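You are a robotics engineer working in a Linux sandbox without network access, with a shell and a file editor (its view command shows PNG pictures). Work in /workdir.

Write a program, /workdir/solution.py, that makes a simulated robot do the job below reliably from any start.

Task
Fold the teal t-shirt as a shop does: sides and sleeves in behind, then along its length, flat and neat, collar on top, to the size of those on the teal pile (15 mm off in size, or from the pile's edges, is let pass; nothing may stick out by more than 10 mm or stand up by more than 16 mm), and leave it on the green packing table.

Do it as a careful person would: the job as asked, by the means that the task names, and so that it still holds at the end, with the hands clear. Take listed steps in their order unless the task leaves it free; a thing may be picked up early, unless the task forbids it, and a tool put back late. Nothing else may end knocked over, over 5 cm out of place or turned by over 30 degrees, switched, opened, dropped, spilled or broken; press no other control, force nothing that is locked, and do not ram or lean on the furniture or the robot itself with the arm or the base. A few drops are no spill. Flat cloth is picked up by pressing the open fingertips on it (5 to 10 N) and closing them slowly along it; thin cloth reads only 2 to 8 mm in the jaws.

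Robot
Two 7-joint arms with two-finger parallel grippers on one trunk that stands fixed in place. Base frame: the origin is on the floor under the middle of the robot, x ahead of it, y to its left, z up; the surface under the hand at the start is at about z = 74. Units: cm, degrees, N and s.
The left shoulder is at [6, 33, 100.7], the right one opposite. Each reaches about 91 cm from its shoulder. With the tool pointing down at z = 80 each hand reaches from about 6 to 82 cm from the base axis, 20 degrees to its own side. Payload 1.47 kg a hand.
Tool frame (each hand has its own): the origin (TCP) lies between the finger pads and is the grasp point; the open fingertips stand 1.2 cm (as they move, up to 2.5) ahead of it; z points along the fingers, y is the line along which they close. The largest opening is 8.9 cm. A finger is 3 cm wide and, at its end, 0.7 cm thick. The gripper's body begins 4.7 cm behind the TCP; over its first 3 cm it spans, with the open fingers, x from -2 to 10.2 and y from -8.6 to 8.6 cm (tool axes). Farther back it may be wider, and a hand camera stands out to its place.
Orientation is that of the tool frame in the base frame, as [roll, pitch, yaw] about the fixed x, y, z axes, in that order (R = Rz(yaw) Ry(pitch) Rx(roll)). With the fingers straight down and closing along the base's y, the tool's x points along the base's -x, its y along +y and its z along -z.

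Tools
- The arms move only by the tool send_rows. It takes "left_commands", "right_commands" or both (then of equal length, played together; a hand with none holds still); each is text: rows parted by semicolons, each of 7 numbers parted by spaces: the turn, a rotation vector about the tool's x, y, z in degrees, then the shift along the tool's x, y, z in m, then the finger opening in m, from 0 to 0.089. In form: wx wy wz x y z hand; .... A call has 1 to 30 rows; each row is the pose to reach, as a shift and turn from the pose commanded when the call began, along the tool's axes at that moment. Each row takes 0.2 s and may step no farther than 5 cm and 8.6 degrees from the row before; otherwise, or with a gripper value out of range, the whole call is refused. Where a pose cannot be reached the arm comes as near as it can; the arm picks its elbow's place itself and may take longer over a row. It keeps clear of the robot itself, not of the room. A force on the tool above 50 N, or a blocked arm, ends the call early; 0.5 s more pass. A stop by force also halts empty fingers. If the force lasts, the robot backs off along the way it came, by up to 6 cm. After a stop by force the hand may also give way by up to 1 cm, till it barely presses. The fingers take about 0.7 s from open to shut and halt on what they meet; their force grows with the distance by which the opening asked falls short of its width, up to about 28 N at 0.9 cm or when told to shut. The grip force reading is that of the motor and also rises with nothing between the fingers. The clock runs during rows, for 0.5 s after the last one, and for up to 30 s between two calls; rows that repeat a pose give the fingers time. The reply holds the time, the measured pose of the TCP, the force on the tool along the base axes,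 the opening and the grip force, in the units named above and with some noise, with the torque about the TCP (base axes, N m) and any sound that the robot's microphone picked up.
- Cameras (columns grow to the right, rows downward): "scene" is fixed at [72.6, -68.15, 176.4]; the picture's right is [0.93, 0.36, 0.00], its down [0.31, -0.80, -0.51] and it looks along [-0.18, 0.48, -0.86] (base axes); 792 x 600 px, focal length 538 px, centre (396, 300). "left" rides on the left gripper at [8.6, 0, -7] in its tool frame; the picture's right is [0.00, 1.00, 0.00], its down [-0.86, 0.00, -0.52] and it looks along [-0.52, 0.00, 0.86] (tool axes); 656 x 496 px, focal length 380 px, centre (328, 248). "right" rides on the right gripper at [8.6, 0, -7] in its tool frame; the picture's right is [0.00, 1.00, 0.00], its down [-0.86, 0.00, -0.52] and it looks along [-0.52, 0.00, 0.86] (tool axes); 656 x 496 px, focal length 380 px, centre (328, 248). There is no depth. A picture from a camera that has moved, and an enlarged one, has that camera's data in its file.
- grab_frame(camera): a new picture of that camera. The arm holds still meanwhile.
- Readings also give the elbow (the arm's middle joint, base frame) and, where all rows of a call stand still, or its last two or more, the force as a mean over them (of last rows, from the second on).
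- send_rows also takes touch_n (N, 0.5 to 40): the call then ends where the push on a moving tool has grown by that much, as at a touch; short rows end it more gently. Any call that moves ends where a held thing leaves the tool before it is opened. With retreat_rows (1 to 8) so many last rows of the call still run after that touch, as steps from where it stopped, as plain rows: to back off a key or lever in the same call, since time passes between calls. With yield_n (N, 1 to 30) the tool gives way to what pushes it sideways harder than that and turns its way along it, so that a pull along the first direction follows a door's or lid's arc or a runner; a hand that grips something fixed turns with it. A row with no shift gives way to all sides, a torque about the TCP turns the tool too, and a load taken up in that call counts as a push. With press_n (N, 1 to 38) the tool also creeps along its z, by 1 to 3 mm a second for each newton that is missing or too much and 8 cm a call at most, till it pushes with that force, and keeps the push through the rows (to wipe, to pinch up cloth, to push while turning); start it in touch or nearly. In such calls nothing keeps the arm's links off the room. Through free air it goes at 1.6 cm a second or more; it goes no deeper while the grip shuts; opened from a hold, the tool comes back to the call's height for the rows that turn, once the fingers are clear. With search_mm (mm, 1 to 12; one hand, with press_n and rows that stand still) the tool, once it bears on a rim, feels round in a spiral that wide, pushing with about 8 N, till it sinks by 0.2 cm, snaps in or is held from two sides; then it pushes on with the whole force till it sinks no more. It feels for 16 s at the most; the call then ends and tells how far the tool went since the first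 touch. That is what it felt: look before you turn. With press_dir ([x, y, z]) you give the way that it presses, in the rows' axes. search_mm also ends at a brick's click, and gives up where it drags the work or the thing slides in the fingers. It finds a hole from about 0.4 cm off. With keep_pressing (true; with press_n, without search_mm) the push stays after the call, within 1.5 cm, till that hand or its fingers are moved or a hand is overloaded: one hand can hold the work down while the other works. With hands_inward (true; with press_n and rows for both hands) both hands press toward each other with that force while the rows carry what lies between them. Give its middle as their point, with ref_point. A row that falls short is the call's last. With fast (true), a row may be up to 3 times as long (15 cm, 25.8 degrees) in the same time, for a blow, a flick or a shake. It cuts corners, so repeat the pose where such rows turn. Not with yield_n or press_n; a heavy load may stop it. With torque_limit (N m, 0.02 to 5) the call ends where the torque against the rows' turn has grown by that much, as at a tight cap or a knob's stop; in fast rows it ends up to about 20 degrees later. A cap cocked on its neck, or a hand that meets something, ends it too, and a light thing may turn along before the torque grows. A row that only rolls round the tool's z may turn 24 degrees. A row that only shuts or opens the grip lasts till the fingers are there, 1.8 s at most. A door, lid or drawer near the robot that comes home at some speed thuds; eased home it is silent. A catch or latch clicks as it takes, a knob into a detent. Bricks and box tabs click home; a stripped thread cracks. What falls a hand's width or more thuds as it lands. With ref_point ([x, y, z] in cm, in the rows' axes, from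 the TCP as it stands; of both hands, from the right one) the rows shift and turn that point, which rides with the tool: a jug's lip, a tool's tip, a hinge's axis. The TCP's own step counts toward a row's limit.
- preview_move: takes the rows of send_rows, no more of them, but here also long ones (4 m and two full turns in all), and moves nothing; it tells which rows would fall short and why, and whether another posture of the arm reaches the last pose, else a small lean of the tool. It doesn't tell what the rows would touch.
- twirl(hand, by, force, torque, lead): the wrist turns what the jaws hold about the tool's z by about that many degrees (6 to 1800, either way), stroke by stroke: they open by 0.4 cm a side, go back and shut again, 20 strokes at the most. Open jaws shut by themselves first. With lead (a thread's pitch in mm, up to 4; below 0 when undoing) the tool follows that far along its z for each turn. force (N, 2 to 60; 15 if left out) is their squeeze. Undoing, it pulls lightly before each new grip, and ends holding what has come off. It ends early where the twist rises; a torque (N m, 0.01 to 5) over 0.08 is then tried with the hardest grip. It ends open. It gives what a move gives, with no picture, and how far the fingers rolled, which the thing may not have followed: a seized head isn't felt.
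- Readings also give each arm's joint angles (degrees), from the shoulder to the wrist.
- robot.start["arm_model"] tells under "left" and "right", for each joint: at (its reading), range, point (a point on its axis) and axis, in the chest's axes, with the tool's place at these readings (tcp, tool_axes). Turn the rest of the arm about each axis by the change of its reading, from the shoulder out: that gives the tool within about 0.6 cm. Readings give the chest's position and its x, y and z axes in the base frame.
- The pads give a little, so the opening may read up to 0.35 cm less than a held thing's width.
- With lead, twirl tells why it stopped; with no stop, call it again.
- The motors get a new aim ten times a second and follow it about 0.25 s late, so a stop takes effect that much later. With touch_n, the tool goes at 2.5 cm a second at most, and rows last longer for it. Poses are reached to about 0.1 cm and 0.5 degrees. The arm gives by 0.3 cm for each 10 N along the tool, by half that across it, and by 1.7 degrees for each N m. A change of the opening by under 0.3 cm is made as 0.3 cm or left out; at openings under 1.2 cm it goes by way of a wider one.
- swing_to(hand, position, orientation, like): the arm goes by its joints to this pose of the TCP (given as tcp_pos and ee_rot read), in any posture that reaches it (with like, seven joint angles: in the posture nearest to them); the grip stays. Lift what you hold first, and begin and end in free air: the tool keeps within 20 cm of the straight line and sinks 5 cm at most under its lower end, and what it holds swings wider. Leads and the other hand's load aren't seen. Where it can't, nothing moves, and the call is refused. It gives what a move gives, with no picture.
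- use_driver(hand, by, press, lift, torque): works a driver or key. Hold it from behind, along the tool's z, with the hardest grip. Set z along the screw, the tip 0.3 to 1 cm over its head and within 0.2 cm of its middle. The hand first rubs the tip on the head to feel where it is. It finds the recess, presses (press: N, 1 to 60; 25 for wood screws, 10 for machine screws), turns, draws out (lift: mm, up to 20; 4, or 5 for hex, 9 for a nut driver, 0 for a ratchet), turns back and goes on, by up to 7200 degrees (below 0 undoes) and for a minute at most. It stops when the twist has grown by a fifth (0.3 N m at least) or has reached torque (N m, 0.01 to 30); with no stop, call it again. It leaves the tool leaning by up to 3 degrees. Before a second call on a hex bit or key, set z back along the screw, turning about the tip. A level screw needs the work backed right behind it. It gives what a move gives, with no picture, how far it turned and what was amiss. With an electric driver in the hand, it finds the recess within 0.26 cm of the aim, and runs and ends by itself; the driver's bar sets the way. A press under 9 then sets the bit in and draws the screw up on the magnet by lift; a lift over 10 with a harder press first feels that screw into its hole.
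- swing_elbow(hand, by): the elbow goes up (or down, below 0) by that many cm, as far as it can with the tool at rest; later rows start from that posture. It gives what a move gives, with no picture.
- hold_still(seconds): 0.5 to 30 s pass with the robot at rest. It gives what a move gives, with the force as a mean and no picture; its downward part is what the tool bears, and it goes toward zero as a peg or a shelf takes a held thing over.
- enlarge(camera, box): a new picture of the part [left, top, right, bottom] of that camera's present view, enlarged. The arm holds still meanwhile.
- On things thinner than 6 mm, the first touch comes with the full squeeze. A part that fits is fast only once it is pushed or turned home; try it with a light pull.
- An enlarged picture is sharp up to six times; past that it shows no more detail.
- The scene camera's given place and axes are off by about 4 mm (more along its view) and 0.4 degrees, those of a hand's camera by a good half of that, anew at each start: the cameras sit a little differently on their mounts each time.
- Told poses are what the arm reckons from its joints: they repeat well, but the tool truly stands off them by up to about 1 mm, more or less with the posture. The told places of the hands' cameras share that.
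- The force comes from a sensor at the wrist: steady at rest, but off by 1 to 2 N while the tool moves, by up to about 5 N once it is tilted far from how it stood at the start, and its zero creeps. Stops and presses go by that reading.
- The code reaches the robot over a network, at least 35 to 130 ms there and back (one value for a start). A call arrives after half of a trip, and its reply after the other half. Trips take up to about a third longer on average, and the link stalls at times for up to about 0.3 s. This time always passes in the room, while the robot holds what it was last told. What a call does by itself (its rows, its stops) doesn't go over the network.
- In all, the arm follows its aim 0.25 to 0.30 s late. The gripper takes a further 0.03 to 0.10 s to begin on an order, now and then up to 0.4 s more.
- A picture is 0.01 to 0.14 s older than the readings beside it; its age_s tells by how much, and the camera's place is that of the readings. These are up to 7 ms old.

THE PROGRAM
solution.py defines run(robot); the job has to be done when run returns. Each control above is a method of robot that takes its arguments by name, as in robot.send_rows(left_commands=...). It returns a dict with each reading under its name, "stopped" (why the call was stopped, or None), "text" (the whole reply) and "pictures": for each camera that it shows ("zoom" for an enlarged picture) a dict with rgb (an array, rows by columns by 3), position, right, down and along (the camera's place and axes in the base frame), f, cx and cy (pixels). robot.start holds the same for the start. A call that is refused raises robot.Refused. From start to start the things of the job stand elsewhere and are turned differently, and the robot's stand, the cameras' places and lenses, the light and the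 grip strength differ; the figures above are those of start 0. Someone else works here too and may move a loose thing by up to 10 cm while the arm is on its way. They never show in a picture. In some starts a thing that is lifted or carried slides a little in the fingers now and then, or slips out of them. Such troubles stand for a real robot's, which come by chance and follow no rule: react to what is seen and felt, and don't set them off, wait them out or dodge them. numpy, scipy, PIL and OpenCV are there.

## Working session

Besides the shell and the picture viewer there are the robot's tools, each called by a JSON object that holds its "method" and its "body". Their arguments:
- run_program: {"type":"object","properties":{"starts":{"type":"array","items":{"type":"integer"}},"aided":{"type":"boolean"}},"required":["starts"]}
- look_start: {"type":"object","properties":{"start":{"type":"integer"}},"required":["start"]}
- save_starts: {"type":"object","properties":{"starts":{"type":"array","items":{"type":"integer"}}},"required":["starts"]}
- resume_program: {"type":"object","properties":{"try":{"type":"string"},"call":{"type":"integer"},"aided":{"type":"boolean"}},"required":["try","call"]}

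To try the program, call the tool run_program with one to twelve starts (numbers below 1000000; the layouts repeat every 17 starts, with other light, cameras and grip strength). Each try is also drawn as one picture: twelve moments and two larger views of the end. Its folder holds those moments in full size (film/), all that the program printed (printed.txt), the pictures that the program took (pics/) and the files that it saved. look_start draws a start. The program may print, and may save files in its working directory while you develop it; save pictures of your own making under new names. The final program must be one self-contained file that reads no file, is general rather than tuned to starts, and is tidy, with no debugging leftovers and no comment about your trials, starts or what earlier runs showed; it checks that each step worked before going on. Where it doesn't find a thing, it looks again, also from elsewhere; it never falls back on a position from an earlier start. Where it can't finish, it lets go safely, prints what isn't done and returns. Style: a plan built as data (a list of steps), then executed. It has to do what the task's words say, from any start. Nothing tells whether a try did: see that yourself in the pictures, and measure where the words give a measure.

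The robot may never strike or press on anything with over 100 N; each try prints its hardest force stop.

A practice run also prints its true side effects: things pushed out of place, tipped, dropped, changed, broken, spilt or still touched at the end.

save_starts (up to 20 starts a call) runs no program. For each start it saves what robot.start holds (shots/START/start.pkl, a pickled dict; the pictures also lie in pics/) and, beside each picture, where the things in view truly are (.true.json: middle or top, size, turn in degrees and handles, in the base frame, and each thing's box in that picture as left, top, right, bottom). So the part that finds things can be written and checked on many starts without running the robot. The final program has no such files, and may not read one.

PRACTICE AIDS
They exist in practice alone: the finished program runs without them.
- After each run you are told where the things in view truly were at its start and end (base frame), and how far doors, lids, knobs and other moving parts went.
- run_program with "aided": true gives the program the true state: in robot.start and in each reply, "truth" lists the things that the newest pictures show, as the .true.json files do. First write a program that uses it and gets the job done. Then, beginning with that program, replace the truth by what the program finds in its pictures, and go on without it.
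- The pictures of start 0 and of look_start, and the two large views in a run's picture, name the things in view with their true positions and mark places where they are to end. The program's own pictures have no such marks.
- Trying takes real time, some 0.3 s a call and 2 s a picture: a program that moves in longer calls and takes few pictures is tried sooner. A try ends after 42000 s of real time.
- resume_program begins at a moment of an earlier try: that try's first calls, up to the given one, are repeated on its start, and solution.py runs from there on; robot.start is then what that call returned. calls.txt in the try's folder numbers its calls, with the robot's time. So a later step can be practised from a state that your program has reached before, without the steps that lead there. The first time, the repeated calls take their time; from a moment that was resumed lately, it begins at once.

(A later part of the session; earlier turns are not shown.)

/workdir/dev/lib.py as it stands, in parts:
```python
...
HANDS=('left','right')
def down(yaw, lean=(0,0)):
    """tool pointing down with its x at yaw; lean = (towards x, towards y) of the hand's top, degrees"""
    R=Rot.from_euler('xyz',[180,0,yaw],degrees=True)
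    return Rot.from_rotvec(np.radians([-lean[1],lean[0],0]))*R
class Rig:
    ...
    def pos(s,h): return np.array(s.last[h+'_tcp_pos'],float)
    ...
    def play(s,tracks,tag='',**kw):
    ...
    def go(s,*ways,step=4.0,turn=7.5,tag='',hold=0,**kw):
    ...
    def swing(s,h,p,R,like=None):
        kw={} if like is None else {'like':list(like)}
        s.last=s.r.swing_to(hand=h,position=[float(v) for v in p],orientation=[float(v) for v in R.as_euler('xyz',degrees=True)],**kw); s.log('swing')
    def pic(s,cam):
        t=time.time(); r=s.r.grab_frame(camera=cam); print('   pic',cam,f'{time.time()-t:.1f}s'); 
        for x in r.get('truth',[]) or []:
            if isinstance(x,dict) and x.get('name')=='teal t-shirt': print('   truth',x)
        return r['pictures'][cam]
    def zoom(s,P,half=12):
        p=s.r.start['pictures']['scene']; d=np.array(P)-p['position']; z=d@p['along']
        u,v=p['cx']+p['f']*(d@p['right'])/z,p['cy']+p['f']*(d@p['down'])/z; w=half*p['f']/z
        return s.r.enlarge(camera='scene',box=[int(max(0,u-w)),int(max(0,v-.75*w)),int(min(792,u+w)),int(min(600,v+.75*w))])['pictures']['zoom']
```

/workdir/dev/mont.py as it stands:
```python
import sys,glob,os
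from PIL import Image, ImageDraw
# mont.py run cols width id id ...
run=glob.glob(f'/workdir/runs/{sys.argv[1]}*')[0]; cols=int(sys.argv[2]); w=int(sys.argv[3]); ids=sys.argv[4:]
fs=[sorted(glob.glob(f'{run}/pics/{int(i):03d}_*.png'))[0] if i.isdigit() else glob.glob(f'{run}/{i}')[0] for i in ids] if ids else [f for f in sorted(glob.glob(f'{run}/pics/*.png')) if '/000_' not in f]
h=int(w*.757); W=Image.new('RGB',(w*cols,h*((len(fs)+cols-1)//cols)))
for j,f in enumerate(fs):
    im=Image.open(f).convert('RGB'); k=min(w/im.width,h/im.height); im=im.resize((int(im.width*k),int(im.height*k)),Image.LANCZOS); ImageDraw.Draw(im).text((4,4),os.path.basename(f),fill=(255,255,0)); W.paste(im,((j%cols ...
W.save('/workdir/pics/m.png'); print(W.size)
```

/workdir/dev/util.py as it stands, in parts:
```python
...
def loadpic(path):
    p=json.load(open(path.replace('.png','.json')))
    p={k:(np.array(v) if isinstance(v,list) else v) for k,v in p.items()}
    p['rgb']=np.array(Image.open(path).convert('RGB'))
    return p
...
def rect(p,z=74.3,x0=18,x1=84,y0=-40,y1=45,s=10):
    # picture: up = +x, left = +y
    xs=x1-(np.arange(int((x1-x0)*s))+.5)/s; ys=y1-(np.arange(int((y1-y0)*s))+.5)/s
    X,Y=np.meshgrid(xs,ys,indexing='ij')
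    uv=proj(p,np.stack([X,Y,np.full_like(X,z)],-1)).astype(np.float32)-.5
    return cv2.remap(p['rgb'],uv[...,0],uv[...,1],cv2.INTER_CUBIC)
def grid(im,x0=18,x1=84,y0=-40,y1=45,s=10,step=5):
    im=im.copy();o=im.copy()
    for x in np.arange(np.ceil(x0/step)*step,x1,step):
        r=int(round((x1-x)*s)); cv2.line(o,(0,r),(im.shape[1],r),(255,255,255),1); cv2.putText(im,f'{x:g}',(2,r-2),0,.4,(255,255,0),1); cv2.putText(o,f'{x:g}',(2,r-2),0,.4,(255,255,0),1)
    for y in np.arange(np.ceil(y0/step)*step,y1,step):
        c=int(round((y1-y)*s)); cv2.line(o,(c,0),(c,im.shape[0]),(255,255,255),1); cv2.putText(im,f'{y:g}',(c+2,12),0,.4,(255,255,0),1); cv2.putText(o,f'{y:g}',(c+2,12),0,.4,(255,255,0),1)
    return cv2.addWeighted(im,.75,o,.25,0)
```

View /workdir/pics/m.png

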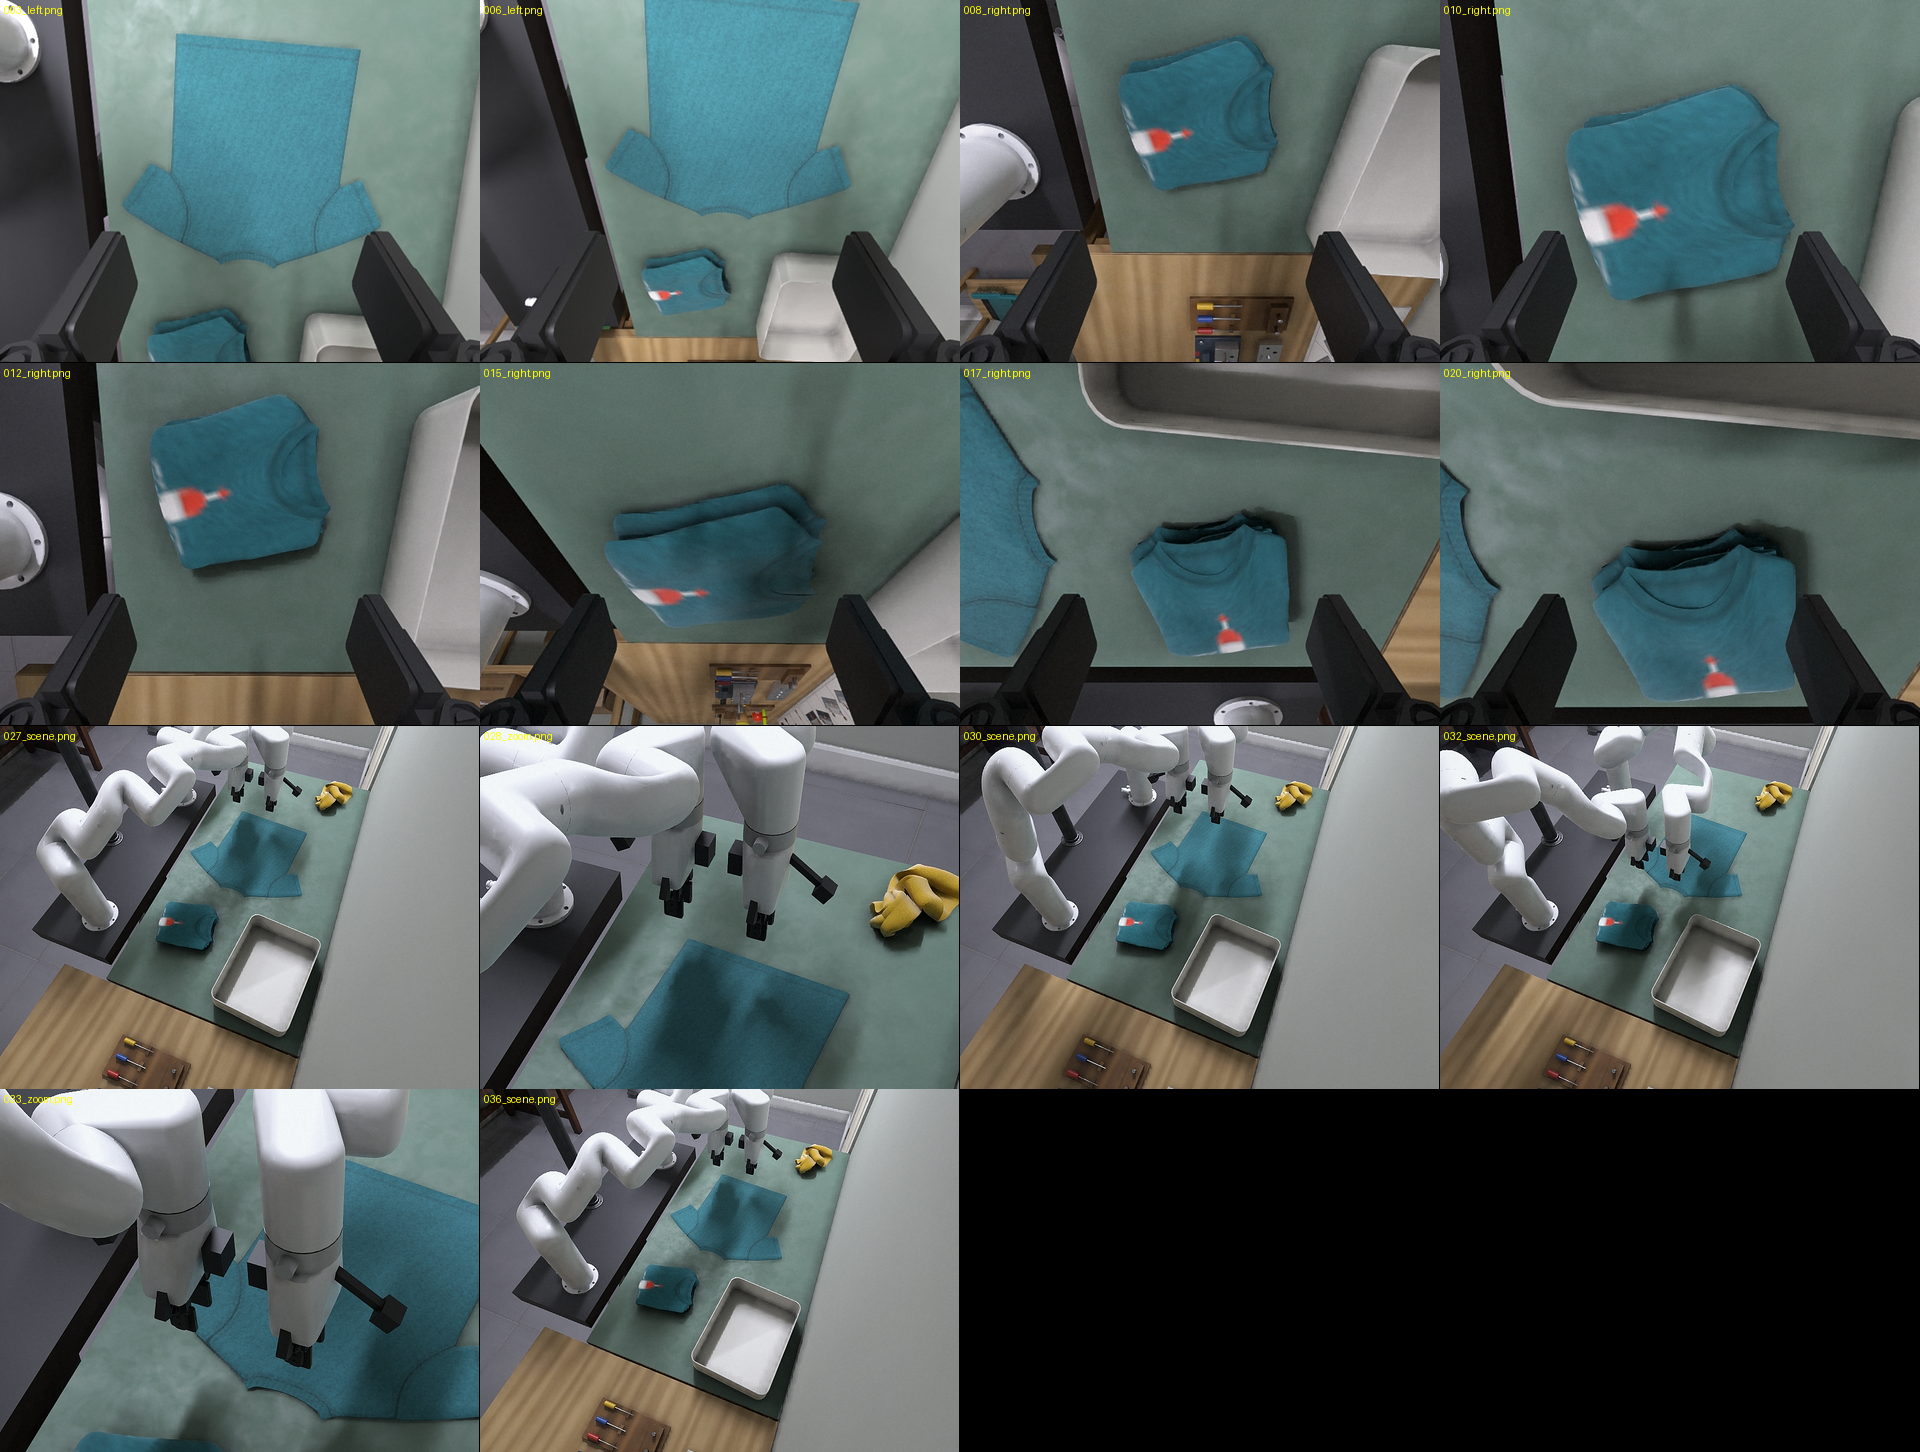

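```bash
cd /workdir; python3 -c "
import sys; sys.path.insert(0,'dev')
from util import *
P='runs/003_start0/pics/'
k=dict(x0=20,x1=74,y0=-10,y1=38,s=18)
a=grid(rect(loadpic(P+'003_left.png'),z=74.35,**k),step=2,**k)
k=dict(x0=24,x1=51,y0=-39,y1=-12,s=18)
b=[grid(rect(loadpic(P+n+'_right.png'),z=77.6,**k),step=2,**k) for n in ('008','012')]
c=[cv2.resize(cv2.convertScaleAbs(loadpic(P+n+'_right.png')['rgb'][170:440,170:500],alpha=1.8),(594,486),interpolation=cv2.INTER_CUBIC) for n in ('020','015')]
Image.fromarray(np.hstack([a,np.vstack(b),np.vstack(c)])).save('pics/r.png')
"
```

```text
(no output)
```

View /workdir/pics/r.png

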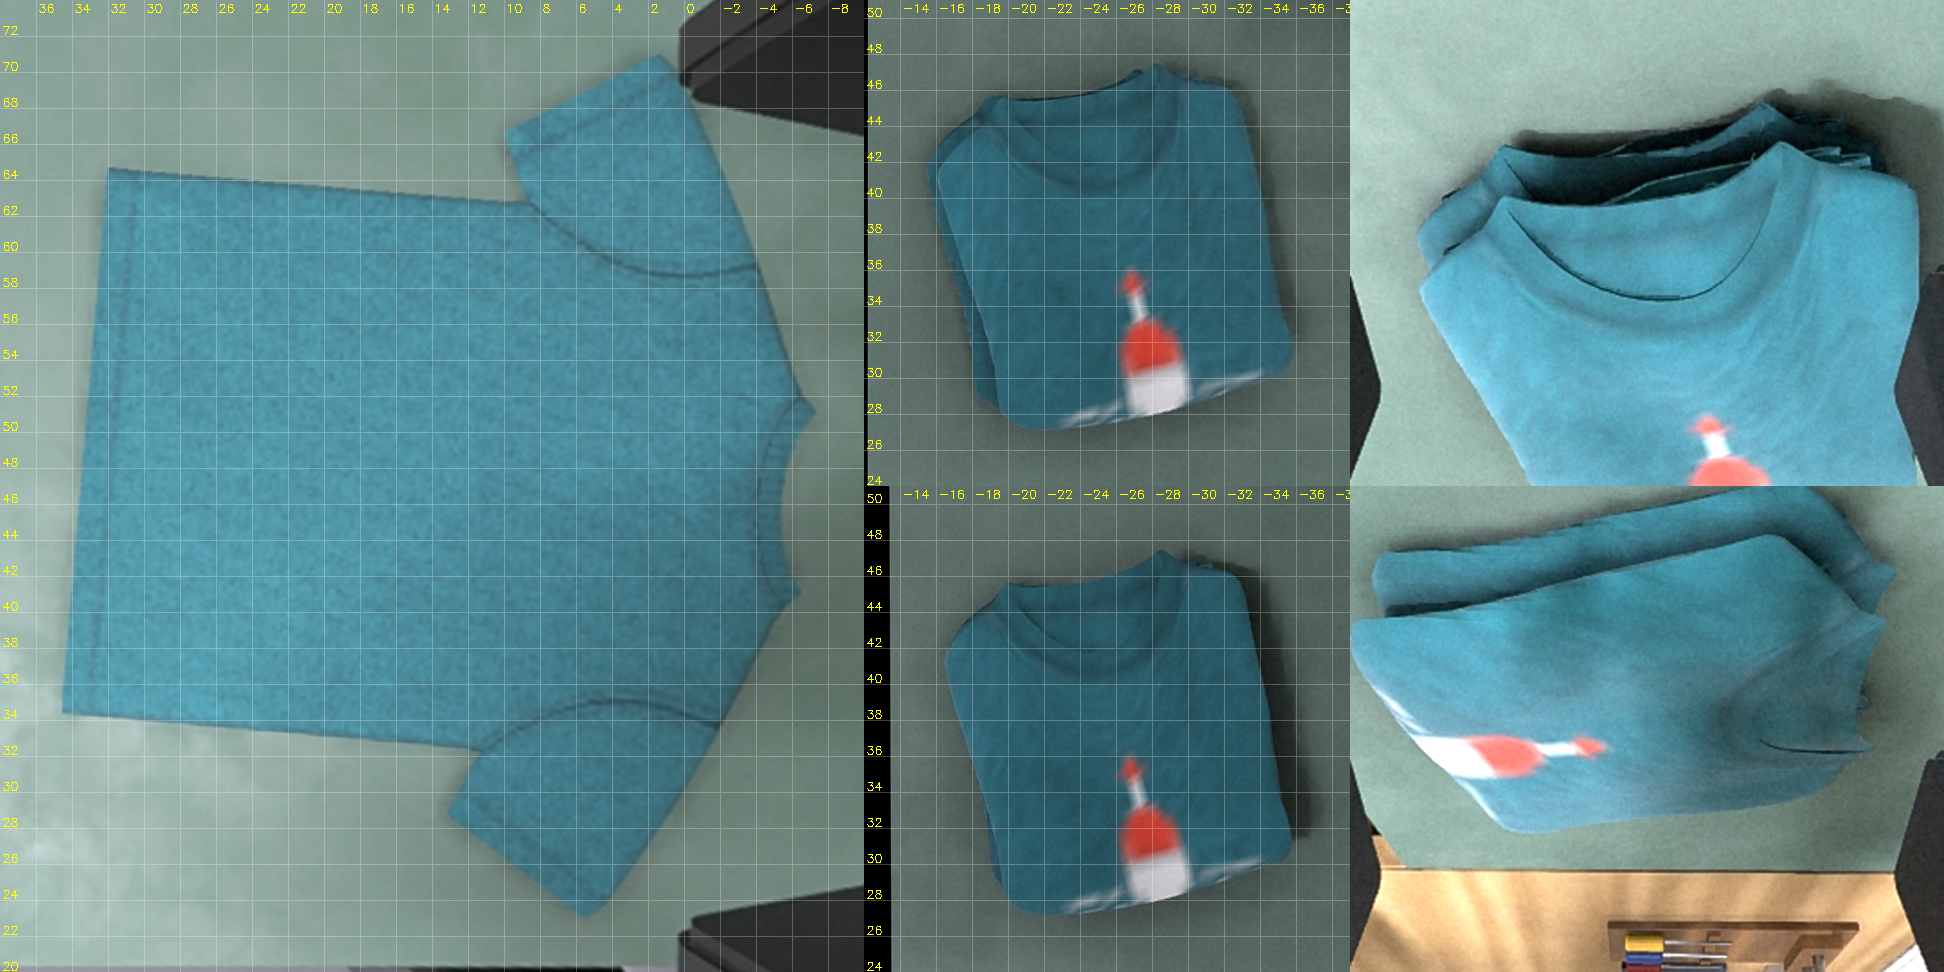

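```bash
cd /workdir; cat >> dev/lib.py <<'E'
TIP=2.5
def tipose(xy,z,yaw,lean=(0,0),o=None):
    R=down(yaw,lean); return (np.array([xy[0],xy[1],z])-R.apply([0,0,TIP]),R,o)
def yaw_for(m,near):
    a=np.degrees(np.arctan2(m[1],m[0]))+90
    return near+(a-near+90)%180-90
def shirt_truth(g,cam='left'):
    r=g.r.grab_frame(camera=cam)
    t=[x for x in r['truth'] if x['name']=='teal t-shirt']
    if t: print('   truth',t[0]); return t[0]
class Frame:
    def __init__(s,o,v):
        s.o=np.array(o,float); s.v=np.array(v,float)/np.linalg.norm(v); s.u=np.array([-s.v[1],s.v[0]])
        if s.u[0]<0: s.u=-s.u
    def p(s,a,b): return s.o+a*s.u+b*s.v
    def d(s,a,b): return a*s.u+b*s.v
def fit_frame(local,world):
    local=np.array(local,float); world=np.array(world,float)[:,:2]
    lc,wc=local.mean(0),world.mean(0); U,S,Vt=np.linalg.svd((world-wc).T@(local-lc)); Q=U@Vt
    return Frame(wc-Q@lc,Q[:,1])
def pinch(g,spec,zs,opening=3.0,tag='pinch'):
    # spec: hand -> (P, m, yaw)
    at=lambda h,o,z,oo:tipose(spec[h][0]-spec[h][1]*o/2,z,spec[h][2],o=oo)
    g.go({h:at(h,opening,zs+4,opening) for h in spec},{**{h:at(h,opening,zs+.1,opening) for h in spec},'n':3},tag='down')
    os_=[opening,opening]+list(np.linspace(opening,1.3,4))+[.4,.4]
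    cmd=[opening,opening,opening]+list(np.linspace(opening,1.3,4))+[0]
    g.play({h:[at(h,o,zs+.1,c) for o,c in zip(os_,cmd)] for h in spec},tag,press_n=7)
def overview(g,cx=43):
    g.go({h:(g.pos(h)*[1,1,0]+[0,0,90],None,None) for h in HANDS},{'left':((cx,14,112),down(90,(0,-20)),8.9),'right':((cx,-25,100),down(90),None)},step=4.8,turn=8,tag='overview')
    return shirt_truth(g)
def side_fold(g,F,side,goal=None,lean_end=0,zs=(74.4,74.4),half=9.0,bend=.6):
    hemhand='left' if F.v[1]<0 else 'right'; cuffhand='right' if hemhand=='left' else 'left'
    e=3.35
    loc={hemhand:(np.array([15.1,2.0]),np.array([-1.,0])),cuffhand:(np.array([22.1,26.7]),np.array([-.866,.5]))}
    sg=np.array([side,1.])
    P={h:(a+e*m) for h,(a,m) in loc.items()}; M={h:m for h,(a,m) in loc.items()}
    spec={h:(F.p(*P[h]*sg),F.d(*M[h]*sg),yaw_for(F.d(*M[h]*sg),90)) for h in HANDS}
    g.go({h:tipose(spec[h][0]-1.5*spec[h][1],84,spec[h][2],o=3.) for h in HANDS},step=4.8,turn=8,tag='above')
    pinch(g,spec,74.4)
    g.pic('left'); g.pic('right')
    G=goal or F; ways=[]
    def way(h,Fr,p,m,z,lean):
        d=Fr.d(*m*sg); return tipose(Fr.p(*p*sg),z,yaw_for(d,90),lean*d)
    l0=lean_end if goal else 0
    ways.append({h:way(h,F,P[h]-.2*M[h],M[h],75.2,0) for h in HANDS})
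    if goal: ways.append({**{h:way(h,G,P[h]-.2*M[h],M[h],75.2,l0) for h in HANDS},'n':7})
    end={}
    for t in np.linspace(0,1,13)[1:]:
        w={}
        for h in HANDS:
            a=np.pi*t; r=P[h][0]-half; s=(1-np.cos(a))/2
            u1=2*half+bend-P[h][0]
            ang=np.arctan2(M[h][1],-M[h][0])*(1-2*s); m=np.array([-np.cos(ang),np.sin(ang)])
            p=np.array([P[h][0]+(u1-P[h][0])*s,P[h][1]])-.2*m
            z1=(zs[0] if h==hemhand else zs[1])+1.0
            z=75.2+(z1-75.2)*t+np.sin(a)*max(2.3,.75*r)
            w[h]=way(h,G,p,m,z,l0+(lean_end-l0)*t); end[h]=(p,m,z1)
        ways.append(w)
    g.go(*ways,tag='fold'); g.pic('left'); g.pic('right')
    ways=[]
    up=np.sin(np.radians(lean_end))*1.5
    for d,dz,o in ((.7,.5*up,0),(1.4,up,2.0),(2.1,up-.2,3.),(3,up-.3,3.),(4,up-.3,3.),(5,up-.3,3),(5.7,up+1,3),(6,up+4,3)):
        ways.append({h:way(h,G,end[h][0]+d*end[h][1],end[h][1],end[h][2]+dz,lean_end)[:2]+(o,) for h in HANDS})
    g.go(*ways,tag='release')
E
cat > dev/e3.py <<'E'
def run(robot):
    g=Rig(robot)
    t=[x for x in robot.start['truth'] if x['name']=='teal t-shirt'][0]
    c=t['own_corners']; F=Frame((np.array(c[0][:2])+c[1][:2])/2,np.array(t['neck'][:2])-(np.array(c[0][:2])+c[1][:2])/2)
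    g.swing('right',(36,-8,100),down(90),like=[20,-20,0,120,0,80,-70])
    g.swing('left',(38,30,100),down(90),like=[0,0,0,110,0,70,90])
    G=Frame((41,32.5),(0,-1))
    side_fold(g,F,-1,G,lean_end=25)
    t=overview(g); c=t['own_corners']
    F=fit_frame([(15.05,0),(23.1,30.6),(0,38.5)],[c[1],c[2],t['neck']]); print(F.o,F.v)
    side_fold(g,F,1,zs=(74.4,74.8))
    t=overview(g)
    g.go({'left':((41,8,92),down(90),None)}); g.pic('left'); g.zoom((41,12,75),22)
E
cat dev/lib.py dev/e3.py > solution.py
```

```text
(no output)
```

{"method": "run_program", "body": {"starts": [0], "aided": true}}

```text
start 0: the program ran to its end; ended at 51 s after 27 calls; force stops 0; side effects: none; picture: runs/004_start0/film.png
truly, at the start (base frame, cm): green packing table top [52.5, 8.0, 74.0], turned 90.0 degrees; teal t-shirt middle [47.7, 12.5, 74.2], its own corners (two of the hem, then the upper outer ends) [[34.4, 34.2, 74.2], [64.4, 31.7, 74.3], [69.8, 0.5, 74.3], [23.9, 4.4, 74.3]], the middle of its top edge [46.1, -5.4, 74.2], 100% lying open; folded teal t-shirt middle [37.1, -25.9, 77.0], turned -77.0 degrees; folded teal t-shirt middle [37.5, -25.0, 75.0], turned -80.0 degrees; yellow polishing cloth middle [68.5, 55.1, 76.3], its own corners [[65.3, 56.3, 74.7], [66.2, 48.7, 74.1], [70.3, 59.1, 78.3], [73.0, 68.9, 73.7]], 22% lying open
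truly, at the end (base frame, cm): green packing table top [52.5, 8.0, 74.0], turned 90.0 degrees; teal t-shirt middle [40.8, 12.5, 74.7], its own corners (two of the hem, then the upper outer ends) [[36.0, 32.3, 75.7], [45.2, 32.5, 76.3], [35.6, 3.0, 76.0], [46.2, 3.2, 74.7]], the middle of its top edge [41.5, -5.5, 74.2], 54% lying open; folded teal t-shirt middle [37.1, -25.9, 77.0], turned -77.0 degrees; folded teal t-shirt middle [37.5, -25.0, 75.0], turned -80.0 degrees; white laundry tub middle [68.3, -32.9, 78.2], turned -95.0 degrees
    left [47.57, 30.93, 77.59] [-179.5, 0.0, 90.3] F [-0.7, 0.3, 2.1] gap 0.27 gf 27.6 q [0.3, 11.1, 2.5, 139.7, -0.8, 29.8, 93.7]
     right [40.13, 4.12, 77.89] [-179.8, 0.6, 60.8] F [-0.3, 0.3, 1.3] gap 0.45 gf 6.3 q [23.9, 25.6, 24.1, 119.6, -16.3, 38.5, -2.0]
   pic left 1.0s
   truth {'name': 'teal t-shirt', 'centre': [41.1, 12.5, 74.7], 'corners': [[31.6, 32.4, 74.9], [33.8, -5.3, 74.7], [49.0, -4.9, 74.9], [48.7, 32.9, 74.1]], 'top_z': 76.6, 'own_corners': [[36.1, 32.3, 75.7], [48.7, 32.5, 75.4], [38.8, 0.6, 75.6], [46.2, 3.2, 74.7]], 'lies_open': 0.54, 'neck': [41.5, -5.5, 74.2]}
   pic right 1.2s
   truth {'name': 'teal t-shirt', 'centre': [41.1, 12.5, 74.7], 'corners': [[31.6, 32.4, 74.9], [33.8, -5.3, 74.7], [49.0, -4.9, 74.9], [48.7, 32.9, 74.1]], 'top_z': 76.6, 'own_corners': [[36.1, 32.3, 75.7], [48.7, 32.5, 75.4], [38.8, 0.5, 75.6], [46.2, 3.2, 74.7]], 'lies_open': 0.54, 'neck': [41.5, -5.5, 74.2]}
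[release] t=45.5 real=297 stop=None pics=[]
     left [41.63, 30.81, 81.88] [-180.0, -0.1, 90.8] F [0.0, 0.2, -0.1] gap 3.03 gf 0.0 q [0.9, -5.7, 2.7, 151.2, 0.2, 34.5, 94.2]
     right [35.21, 7.28, 82.13] [-180.0, -0.2, 60.2] F [-0.2, 0.2, 0.1] gap 2.97 gf 0.0 q [27.3, 18.9, 27.6, 121.2, -12.8, 42.4, 3.0]
[overview] t=48.9 real=299 stop=None pics=[]
     left [42.92, 14.02, 112.03] [180.0, -20.1, 90.0] F [0.2, 0.2, -0.3] gap 8.88 gf 0.1 q [8.8, -2.6, 27.4, 94.4, -15.2, 99.7, 125.0]
     right [42.92, -24.86, 100.1] [-179.7, 0.0, 89.9] F [-0.2, 0.2, 0.5] gap 2.97 gf 0.0 q [8.2, -18.6, 3.7, 130.0, 1.4, 68.9, -78.7]
   truth {'name': 'teal t-shirt', 'centre': [40.8, 12.5, 74.7], 'corners': [[31.6, 32.4, 74.8], [33.8, -5.3, 74.7], [49.0, -4.9, 74.9], [48.2, 32.9, 74.2]], 'top_z': 76.4, 'own_corners': [[36.0, 32.3, 75.7], [45.2, 32.5, 76.3], [35.6, 3.0, 76.0], [46.2, 3.2, 74.7]], 'lies_open': 0.54, 'neck': [41.5, -5.5, 74.2]}
[] t=50.7 real=300 stop=None pics=[]
     left [40.98, 7.91, 92.0] [-179.9, 0.0, 90.0] F [0.1, 0.0, -0.1] gap 8.88 gf 0.0 q [9.8, -4.6, 25.4, 129.7, 2.5, 54.5, 123.7]
     right [42.92, -24.85, 100.11] [-179.7, -0.1, 89.9] F [0.3, -0.3, -0.1] gap 2.97 gf 0.1 q [8.2, -18.6, 3.7, 130.0, 1.4, 68.9, -78.7]
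   pic left 0.5s
   truth {'name': 'teal t-shirt', 'centre': [40.8, 12.5, 74.7], 'corners': [[31.6, 32.4, 74.8], [33.8, -5.3, 74.7], [49.0, -4.9, 74.9], [48.2, 32.9, 74.2]], 'top_z': 76.4, 'own_corners': [[36.0, 32.3, 75.7], [45.2, 32.5, 76.3], [35.6, 3.0, 76.0], [46.2, 3.2, 74.7]], 'lies_open': 0.54, 'neck': [41.5, -5.5, 74.2]}
```

```bash
cd /workdir; cat > dev/log.sh <<'E'
#!/bin/bash
# compact log of a run
sed -e "s/ pics=\[\]//; s/ q \[.*//; s/'name': 'teal t-shirt', //; s/'corners'.*'top_z'/top_z/" /workdir/runs/$1*/printed.txt | grep -v '^   pic ' | uniq | cut -c1-200
E
chmod +x dev/log.sh; dev/log.sh 004 | sed -n 7,60p; python3 dev/mont.py 004 4 480
```

```text
[above] t=7.0 real=4 stop=None
     left [35.91, 32.06, 86.58] [-179.9, -0.2, 85.2] F [-0.1, 0.2, -0.2] gap 3.03 gf 0.0
     right [26.77, 7.15, 86.46] [179.8, -0.2, 54.8] F [-0.3, 0.0, 0.1] gap 3.0 gf 0.1
[down] t=9.4 real=11 stop=None
     left [36.03, 32.07, 76.96] [-179.7, 0.0, 85.1] F [-0.1, 0.1, 0.1] gap 3.0 gf 0.1
     right [26.56, 7.1, 77.01] [-179.9, 0.3, 55.1] F [-0.1, 0.2, 0.1] gap 3.0 gf 0.1
[pinch] t=16.3 real=87 stop=None
     left [37.48, 31.99, 76.7] [179.9, 0.0, 85.1] F [-2.3, 0.4, 7.0] gap 0.51 gf 3.9
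     right [27.68, 6.72, 76.76] [-179.9, -0.4, 55.0] F [-1.2, 0.5, 7.0] gap 0.51 gf 6.2
   truth {'centre': [47.7, 12.6, 74.2], top_z: 75.5, 'own_corners': [[37.5, 34.0, 74.1], [64.4, 31.7, 74.3], [69.6, 0.4, 74.2], [25.5, 4.5, 75.5]], 'lies_open': 1.0, 'neck': [45.9, -5.2, 74.2]}
[fold] t=21.6 real=134 stop=None
     left [34.91, 30.51, 77.43] [-155.0, 0.2, 89.9] F [0.2, -0.2, 0.4] gap 0.48 gf 4.0
     right [42.28, 4.38, 77.3] [-154.9, 0.4, 120.3] F [0.4, 0.7, 1.2] gap 0.48 gf 4.7
   truth {'centre': [43.3, 12.3, 74.5], top_z: 76.5, 'own_corners': [[33.7, 32.5, 75.2], [55.6, 32.9, 74.3], [63.9, 2.4, 74.3], [43.3, 1.4, 75.9]], 'lies_open': 0.8, 'neck': [40.9, -5.6, 74.2]}
[release] t=23.9 real=149 stop=None
     left [40.93, 30.5, 82.3] [-155.2, 0.2, 89.9] F [-0.1, -0.1, -0.3] gap 3.03 gf 0.0
     right [47.57, 7.54, 82.13] [-154.9, -0.1, 119.9] F [0.2, 0.4, -0.6] gap 2.97 gf 0.1
[overview] t=27.2 real=151 stop=None
     left [43.21, 13.98, 111.96] [-179.8, -20.2, 90.1] F [0.2, 0.3, -0.1] gap 8.88 gf 0.0
     right [43.02, -24.84, 100.08] [-179.8, 0.0, 89.8] F [-0.2, 0.2, 0.0] gap 2.97 gf 0.0
   truth {'centre': [43.5, 12.5, 74.4], top_z: 76.1, 'own_corners': [[36.0, 32.3, 75.7], [55.6, 32.9, 74.3], [63.9, 2.4, 74.3], [45.8, 3.2, 75.0]], 'lies_open': 0.8, 'neck': [40.9, -5.6, 74.2]}
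[40.57556625 32.83616327] [ 0.007589  -0.9999712]
[above] t=29.5 real=153 stop=None
     left [53.87, 30.85, 86.57] [179.8, 0.0, 90.2] F [0.3, -0.2, 0.6] gap 2.97 gf 0.0
     right [61.37, 5.36, 86.69] [179.8, 0.3, 120.6] F [0.2, 0.0, 1.6] gap 2.97 gf 0.0
[down] t=31.8 real=161 stop=None
     left [53.84, 30.9, 76.99] [-179.9, 0.1, 90.8] F [-0.1, 0.0, 0.1] gap 2.97 gf 0.1
     right [61.04, 5.34, 76.88] [-179.9, -0.2, 120.6] F [0.3, 0.4, 0.5] gap 2.97 gf 0.3
[pinch] t=38.8 real=239 stop=None
     left [52.55, 30.92, 76.72] [179.6, 0.0, 90.3] F [-1.7, 0.8, 7.5] gap 0.27 gf 27.9
     right [60.42, 4.84, 76.73] [179.5, 0.0, 120.2] F [1.3, 0.9, 6.6] gap 0.48 gf 6.9
   truth {'centre': [43.7, 12.5, 74.4], top_z: 76.1, 'own_corners': [[36.1, 32.3, 75.7], [53.6, 32.6, 74.5], [62.9, 1.9, 74.2], [46.2, 3.3, 75.0]], 'lies_open': 0.77, 'neck': [41.4, -5.5, 74.2]}
   truth {'centre': [43.7, 12.5, 74.4], top_z: 76.1, 'own_corners': [[36.1, 32.3, 75.7], [53.6, 32.6, 74.5], [62.9, 1.9, 74.3], [46.2, 3.3, 75.0]], 'lies_open': 0.77, 'neck': [41.4, -5.5, 74.2]}
[fold] t=42.5 real=276 stop=None
     left [47.57, 30.93, 77.59] [-179.5, 0.0, 90.3] F [-0.7, 0.3, 2.1] gap 0.27 gf 27.6
     right [40.13, 4.12, 77.89] [-179.8, 0.6, 60.8] F [-0.3, 0.3, 1.3] gap 0.45 gf 6.3
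   truth {'centre': [41.1, 12.5, 74.7], top_z: 76.6, 'own_corners': [[36.1, 32.3, 75.7], [48.7, 32.5, 75.4], [38.8, 0.6, 75.6], [46.2, 3.2, 74.7]], 'lies_open': 0.54, 'neck': [41.5, -5.5, 74.2]}
   truth {'centre': [41.1, 12.5, 74.7], top_z: 76.6, 'own_corners': [[36.1, 32.3, 75.7], [48.7, 32.5, 75.4], [38.8, 0.5, 75.6], [46.2, 3.2, 74.7]], 'lies_open': 0.54, 'neck': [41.5, -5.5, 74.2]}
[release] t=45.5 real=297 stop=None
     left [41.63, 30.81, 81.88] [-180.0, -0.1, 90.8] F [0.0, 0.2, -0.1] gap 3.03 gf 0.0
     right [35.21, 7.28, 82.13] [-180.0, -0.2, 60.2] F [-0.2, 0.2, 0.1] gap 2.97 gf 0.0
[overview] t=48.9 real=299 stop=None
     left [42.92, 14.02, 112.03] [180.0, -20.1, 90.0] F [0.2, 0.2, -0.3] gap 8.88 gf 0.1
     right [42.92, -24.86, 100.1] [-179.7, 0.0, 89.9] F [-0.2, 0.2, 0.5] gap 2.97 gf 0.0
   truth {'centre': [40.8, 12.5, 74.7], top_z: 76.4, 'own_corners': [[36.0, 32.3, 75.7], [45.2, 32.5, 76.3], [35.6, 3.0, 76.0], [46.2, 3.2, 74.7]], 'lies_open': 0.54, 'neck': [41.5, -5.5, 74.2]}
[] t=50.7 real=300 stop=None
     left [40.98, 7.91, 92.0] [-179.9, 0.0, 90.0] F [0.1, 0.0, -0.1] gap 8.88 gf 0.0
     right [42.92, -24.85, 100.11] [-179.7, -0.1, 89.9] F [0.3, -0.3, -0.1] gap 2.97 gf 0.1
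   truth {'centre': [40.8, 12.5, 74.7], top_z: 76.4, 'own_corners': [[36.0, 32.3, 75.7], [45.2, 32.5, 76.3], [35.6, 3.0, 76.0], [46.2, 3.2, 74.7]], 'lies_open': 0.54, 'neck': [41.5, -5.5, 74.2]}
(1920, 1089)
```

View /workdir/pics/m.png

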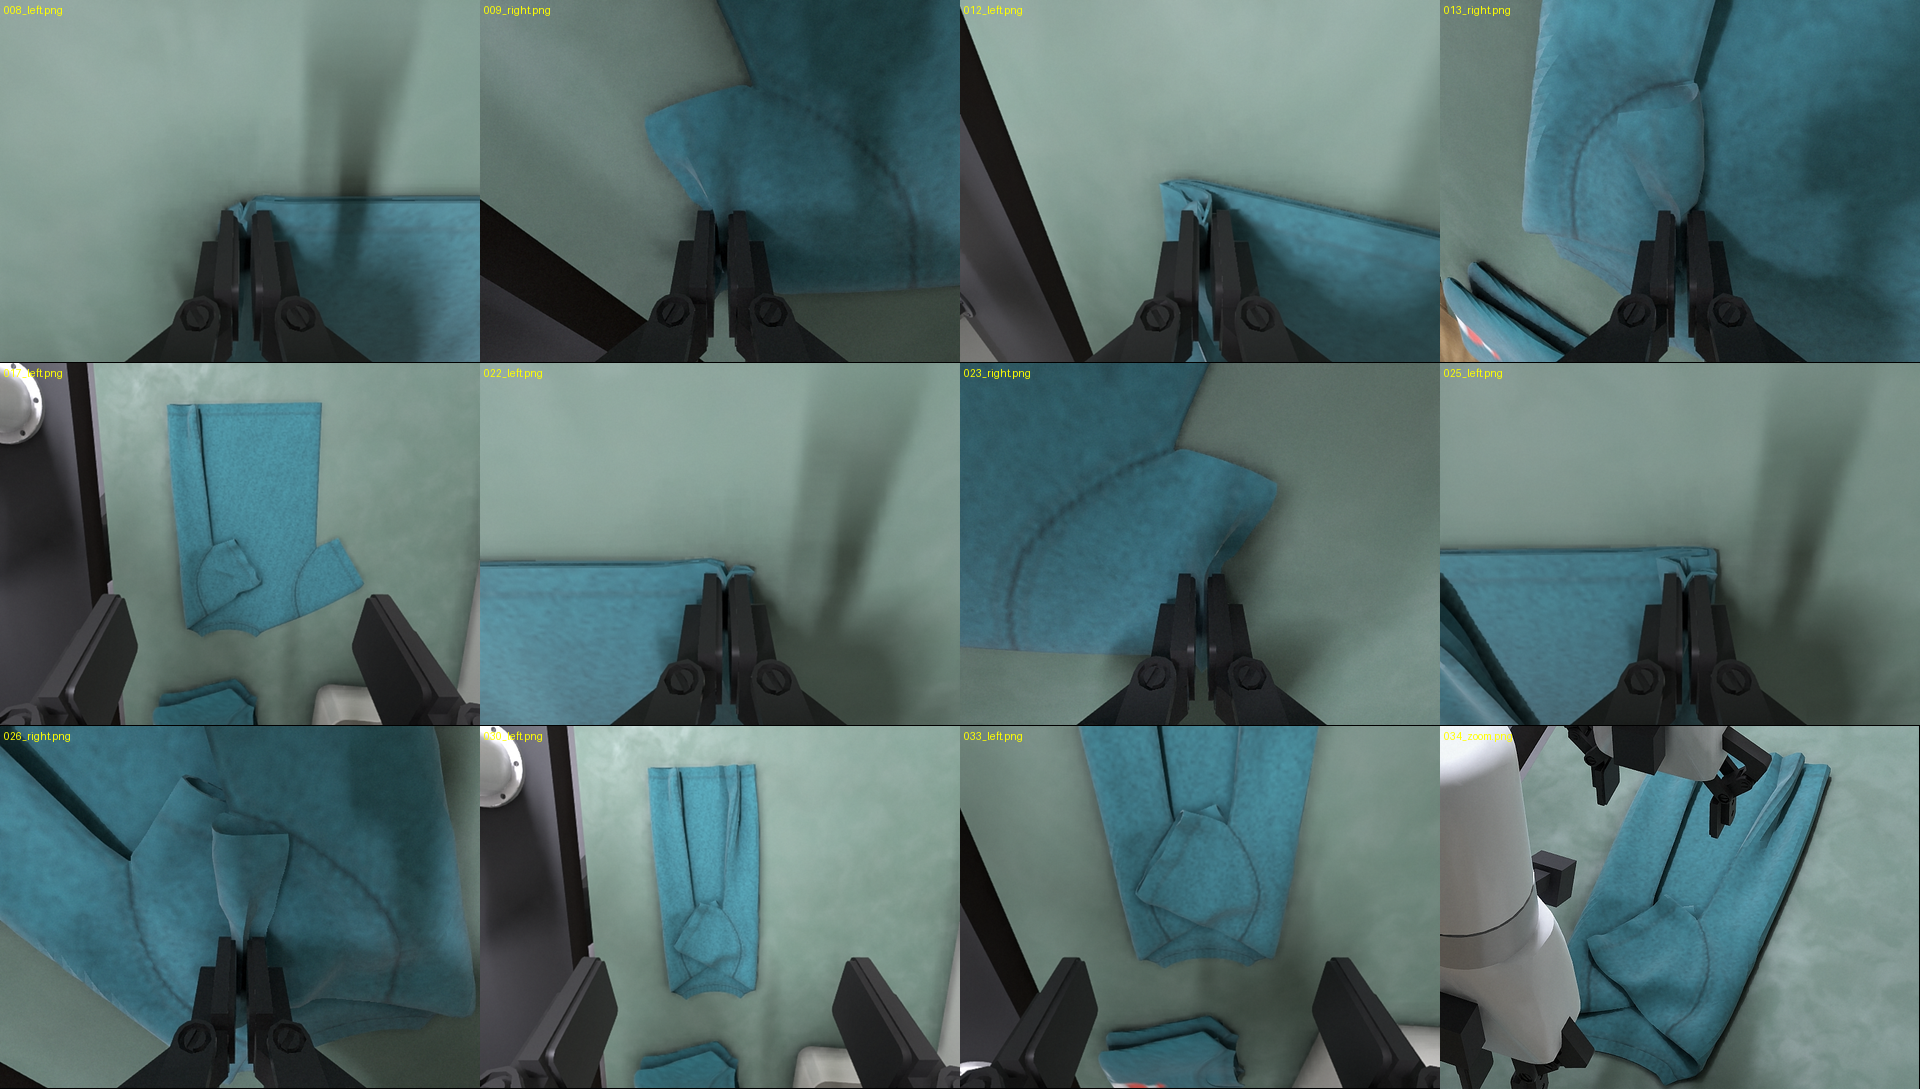

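```bash
cd /workdir; python3 -c "
import sys; sys.path.insert(0,'dev')
from util import *
P='runs/004_start0/pics/'
k=dict(x0=28,x1=54,y0=-10,y1=36,s=20)
a=[grid(rect(loadpic(P+n+'_left.png'),z=74.6,**k),step=2,**k) for n in ('017','030')]
c=[cv2.resize(cv2.convertScaleAbs(loadpic(P+n+'.png')['rgb'][220:350,245:415],alpha=1.4),(453,347),interpolation=cv2.INTER_CUBIC) for n in ('008_left','012_left','022_left')]
z=loadpic(P+'034_zoom.png')['rgb']; print(z.shape)
z=cv2.resize(z[:,100:700],(600,1041*600//600//1*1//1),interpolation=cv2.INTER_CUBIC)[:1041]
Image.fromarray(np.hstack([np.vstack(a),np.vstack(c)[:1040],z[:1040]])).save('pics/r.png')
"
```

```text
(600, 792, 3)
```

View /workdir/pics/r.png

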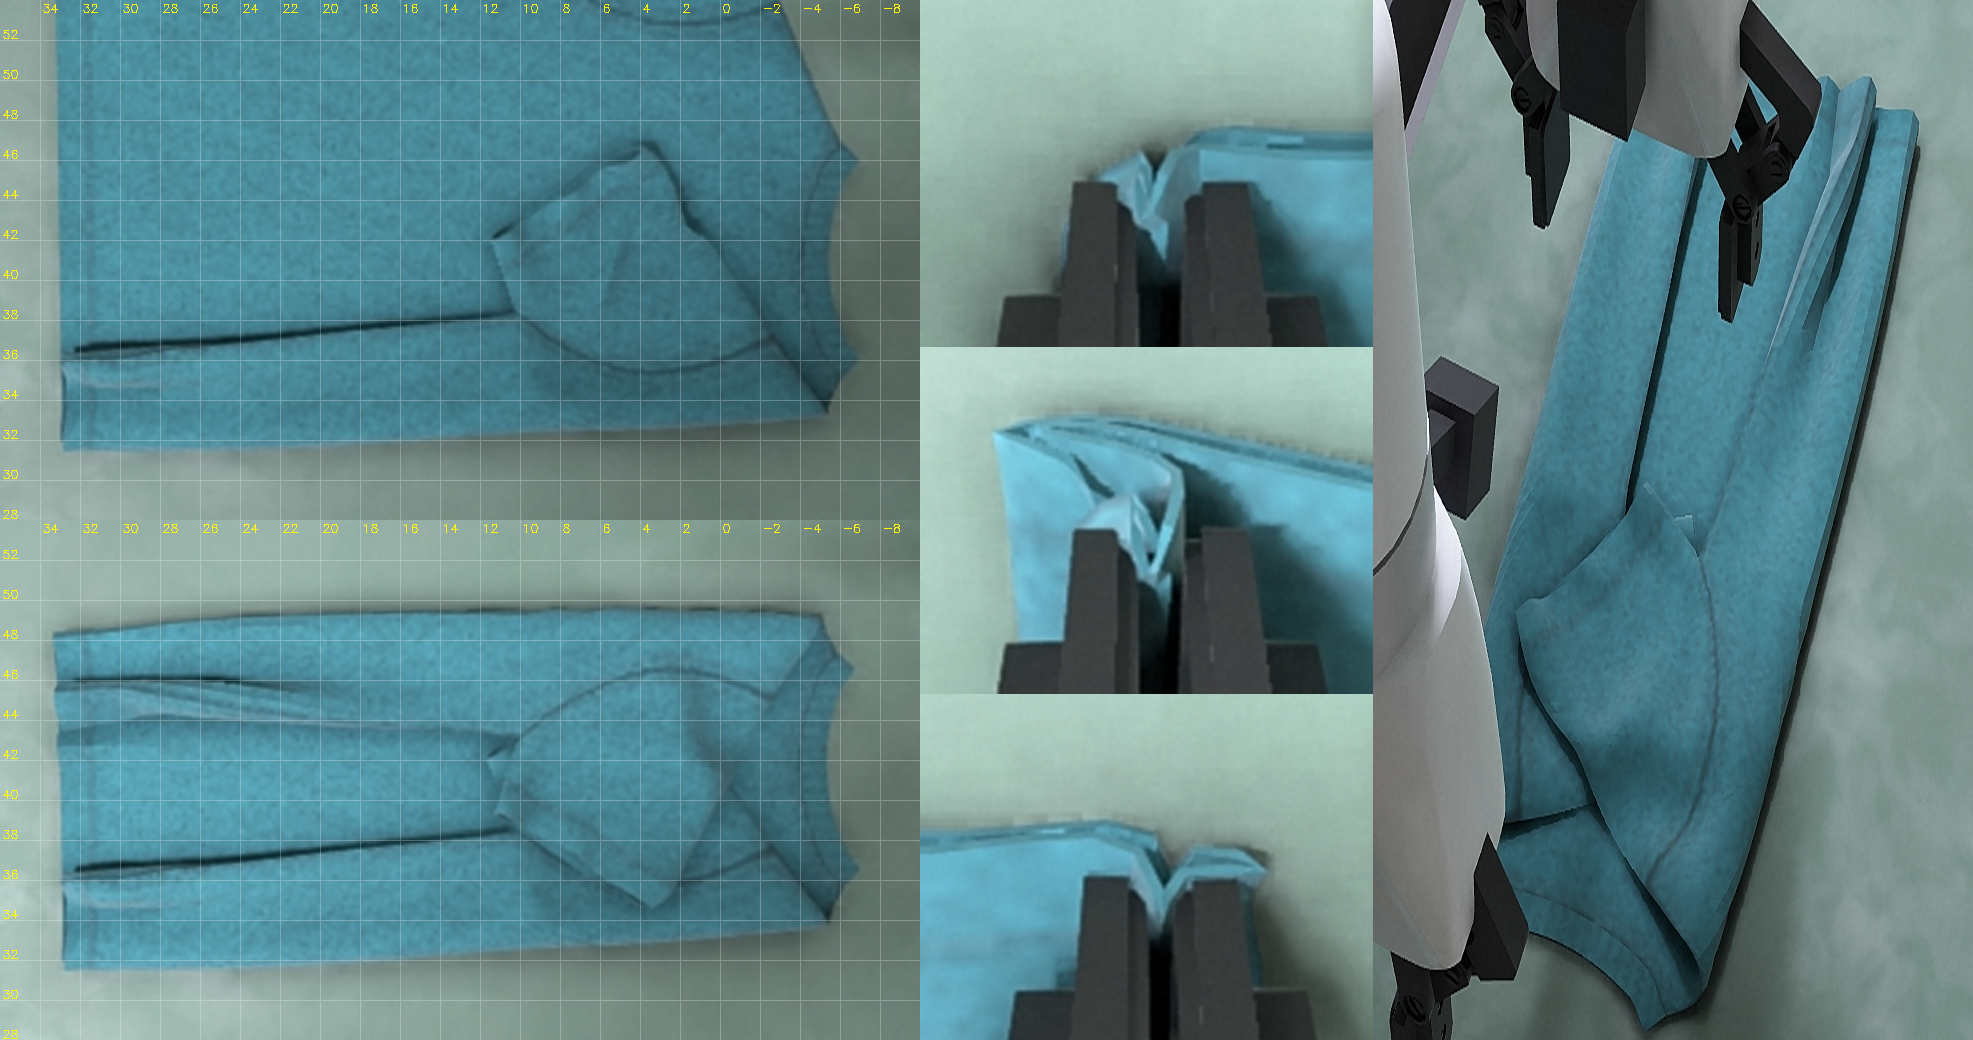

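```bash
cd /workdir; cat > dev/e4.py <<'E'
def length_fold(g,corner,v,travel,opening=4.0,lean0=8,lean1=0,slope=24,along=1.8,top=7.,z1=76.6,wipe=75.9,pics=True):
    v=np.array(v,float); u=np.array([1.,0]); u=u-v*(u@v); u/=np.linalg.norm(u)
    near={'left':0,'right':180}; side={'left':1,'right':-1}
    def m_of(h,a): a=np.radians(a); return -v*np.cos(a)-side[h]*u*np.sin(a)
    P={}
    for h in HANDS:
        a=np.radians(slope); t=-side[h]*u*np.cos(a)+v*np.sin(a)
        P[h]=np.array(corner[h])+along*t+m_of(h,slope)*(opening-.2)
    def pose(h,p,a,z,lean,o=None):
        m=m_of(h,a); return tipose(p,z,yaw_for(m,near[h]),lean*m,o)
    at=lambda h,o,z,c:pose(h,P[h]-m_of(h,slope)*o/2,slope,z,-lean0,c)
    g.go({h:at(h,opening,80,opening) for h in HANDS},{**{h:at(h,opening,74.8,opening) for h in HANDS},'n':3},tag='down')
    if pics: g.pic('left'); g.pic('right')
    os_=[opening,opening]+list(np.linspace(opening,1.3,5))[1:]+[.8,.6]
    cmd=[opening,opening,opening]+list(np.linspace(opening,1.3,5))[1:]+[0]
    g.play({h:[at(h,o,74.8,c) for o,c in zip(os_,cmd)] for h in HANDS},'pinch',press_n=7)
    if pics: g.pic('left'); g.pic('right')
    ways=[]
    for t in np.linspace(0,1,21)[1:]:
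        s=t*t*(3-2*t)*.5+.5*t; d=travel*s; a=slope*(1-2*s)
        z=74.6+(z1-74.6)*t+top*np.sqrt(max(0,1-(2*t-1)**2))**1.3
        ways.append({h:pose(h,P[h]-v*d-m_of(h,a)*.3,a,z,-lean0+(lean1+lean0)*s) for h in HANDS})
    g.go(*ways[:8],tag='up')
    if pics: g.pic('left'); g.pic('right'); g.zoom((*(P['left']-v*10-u*7),78),20)
    g.go(*ways[8:],tag='over')
    if pics: g.pic('left'); g.pic('right'); g.zoom((*(P['left']-v*25-u*7),76),20)
    ways=[]
    for d,z,o in ((.5,z1,0),(1.2,z1,2.0),(1.9,z1,3.),(2.8,wipe,3.),(3.8,wipe,3.),(5,wipe,3),(6,wipe,3),(7,wipe+1,3),(7,wipe+4,3),(7,wipe+8,3)):
        ways.append({h:pose(h,P[h]-v*travel+m_of(h,-slope)*(d-.3),-slope,z,lean1,o) for h in HANDS})
    g.go(*ways,tag='release')
def run(robot):
    g=Rig(robot)
    g.swing('left',(52,5,92),down(0),like=[-20,57,80,105,-55,75,70])
    g.go({'right':((33,-10,92),down(180),None),'left':((52,-2,88),down(0),4.)},step=4.8,turn=8)
    length_fold(g,{'left':(49.2,-5.0),'right':(33.4,-5.2)},(.02,-1),32.5)
    g.go({'left':((52,30,92),None,None),'right':((33,24,95),down(180),8.9)}); g.pic('right'); g.pic('left'); g.zoom((41,23,75),16)
    g.go({'left':((55,40,95),None,None),'right':((40,22,100),down(180,(-10,0)),8.9)}); g.pic('right')
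E
cat dev/lib.py dev/e4.py > solution.py
```

```text
(no output)
```

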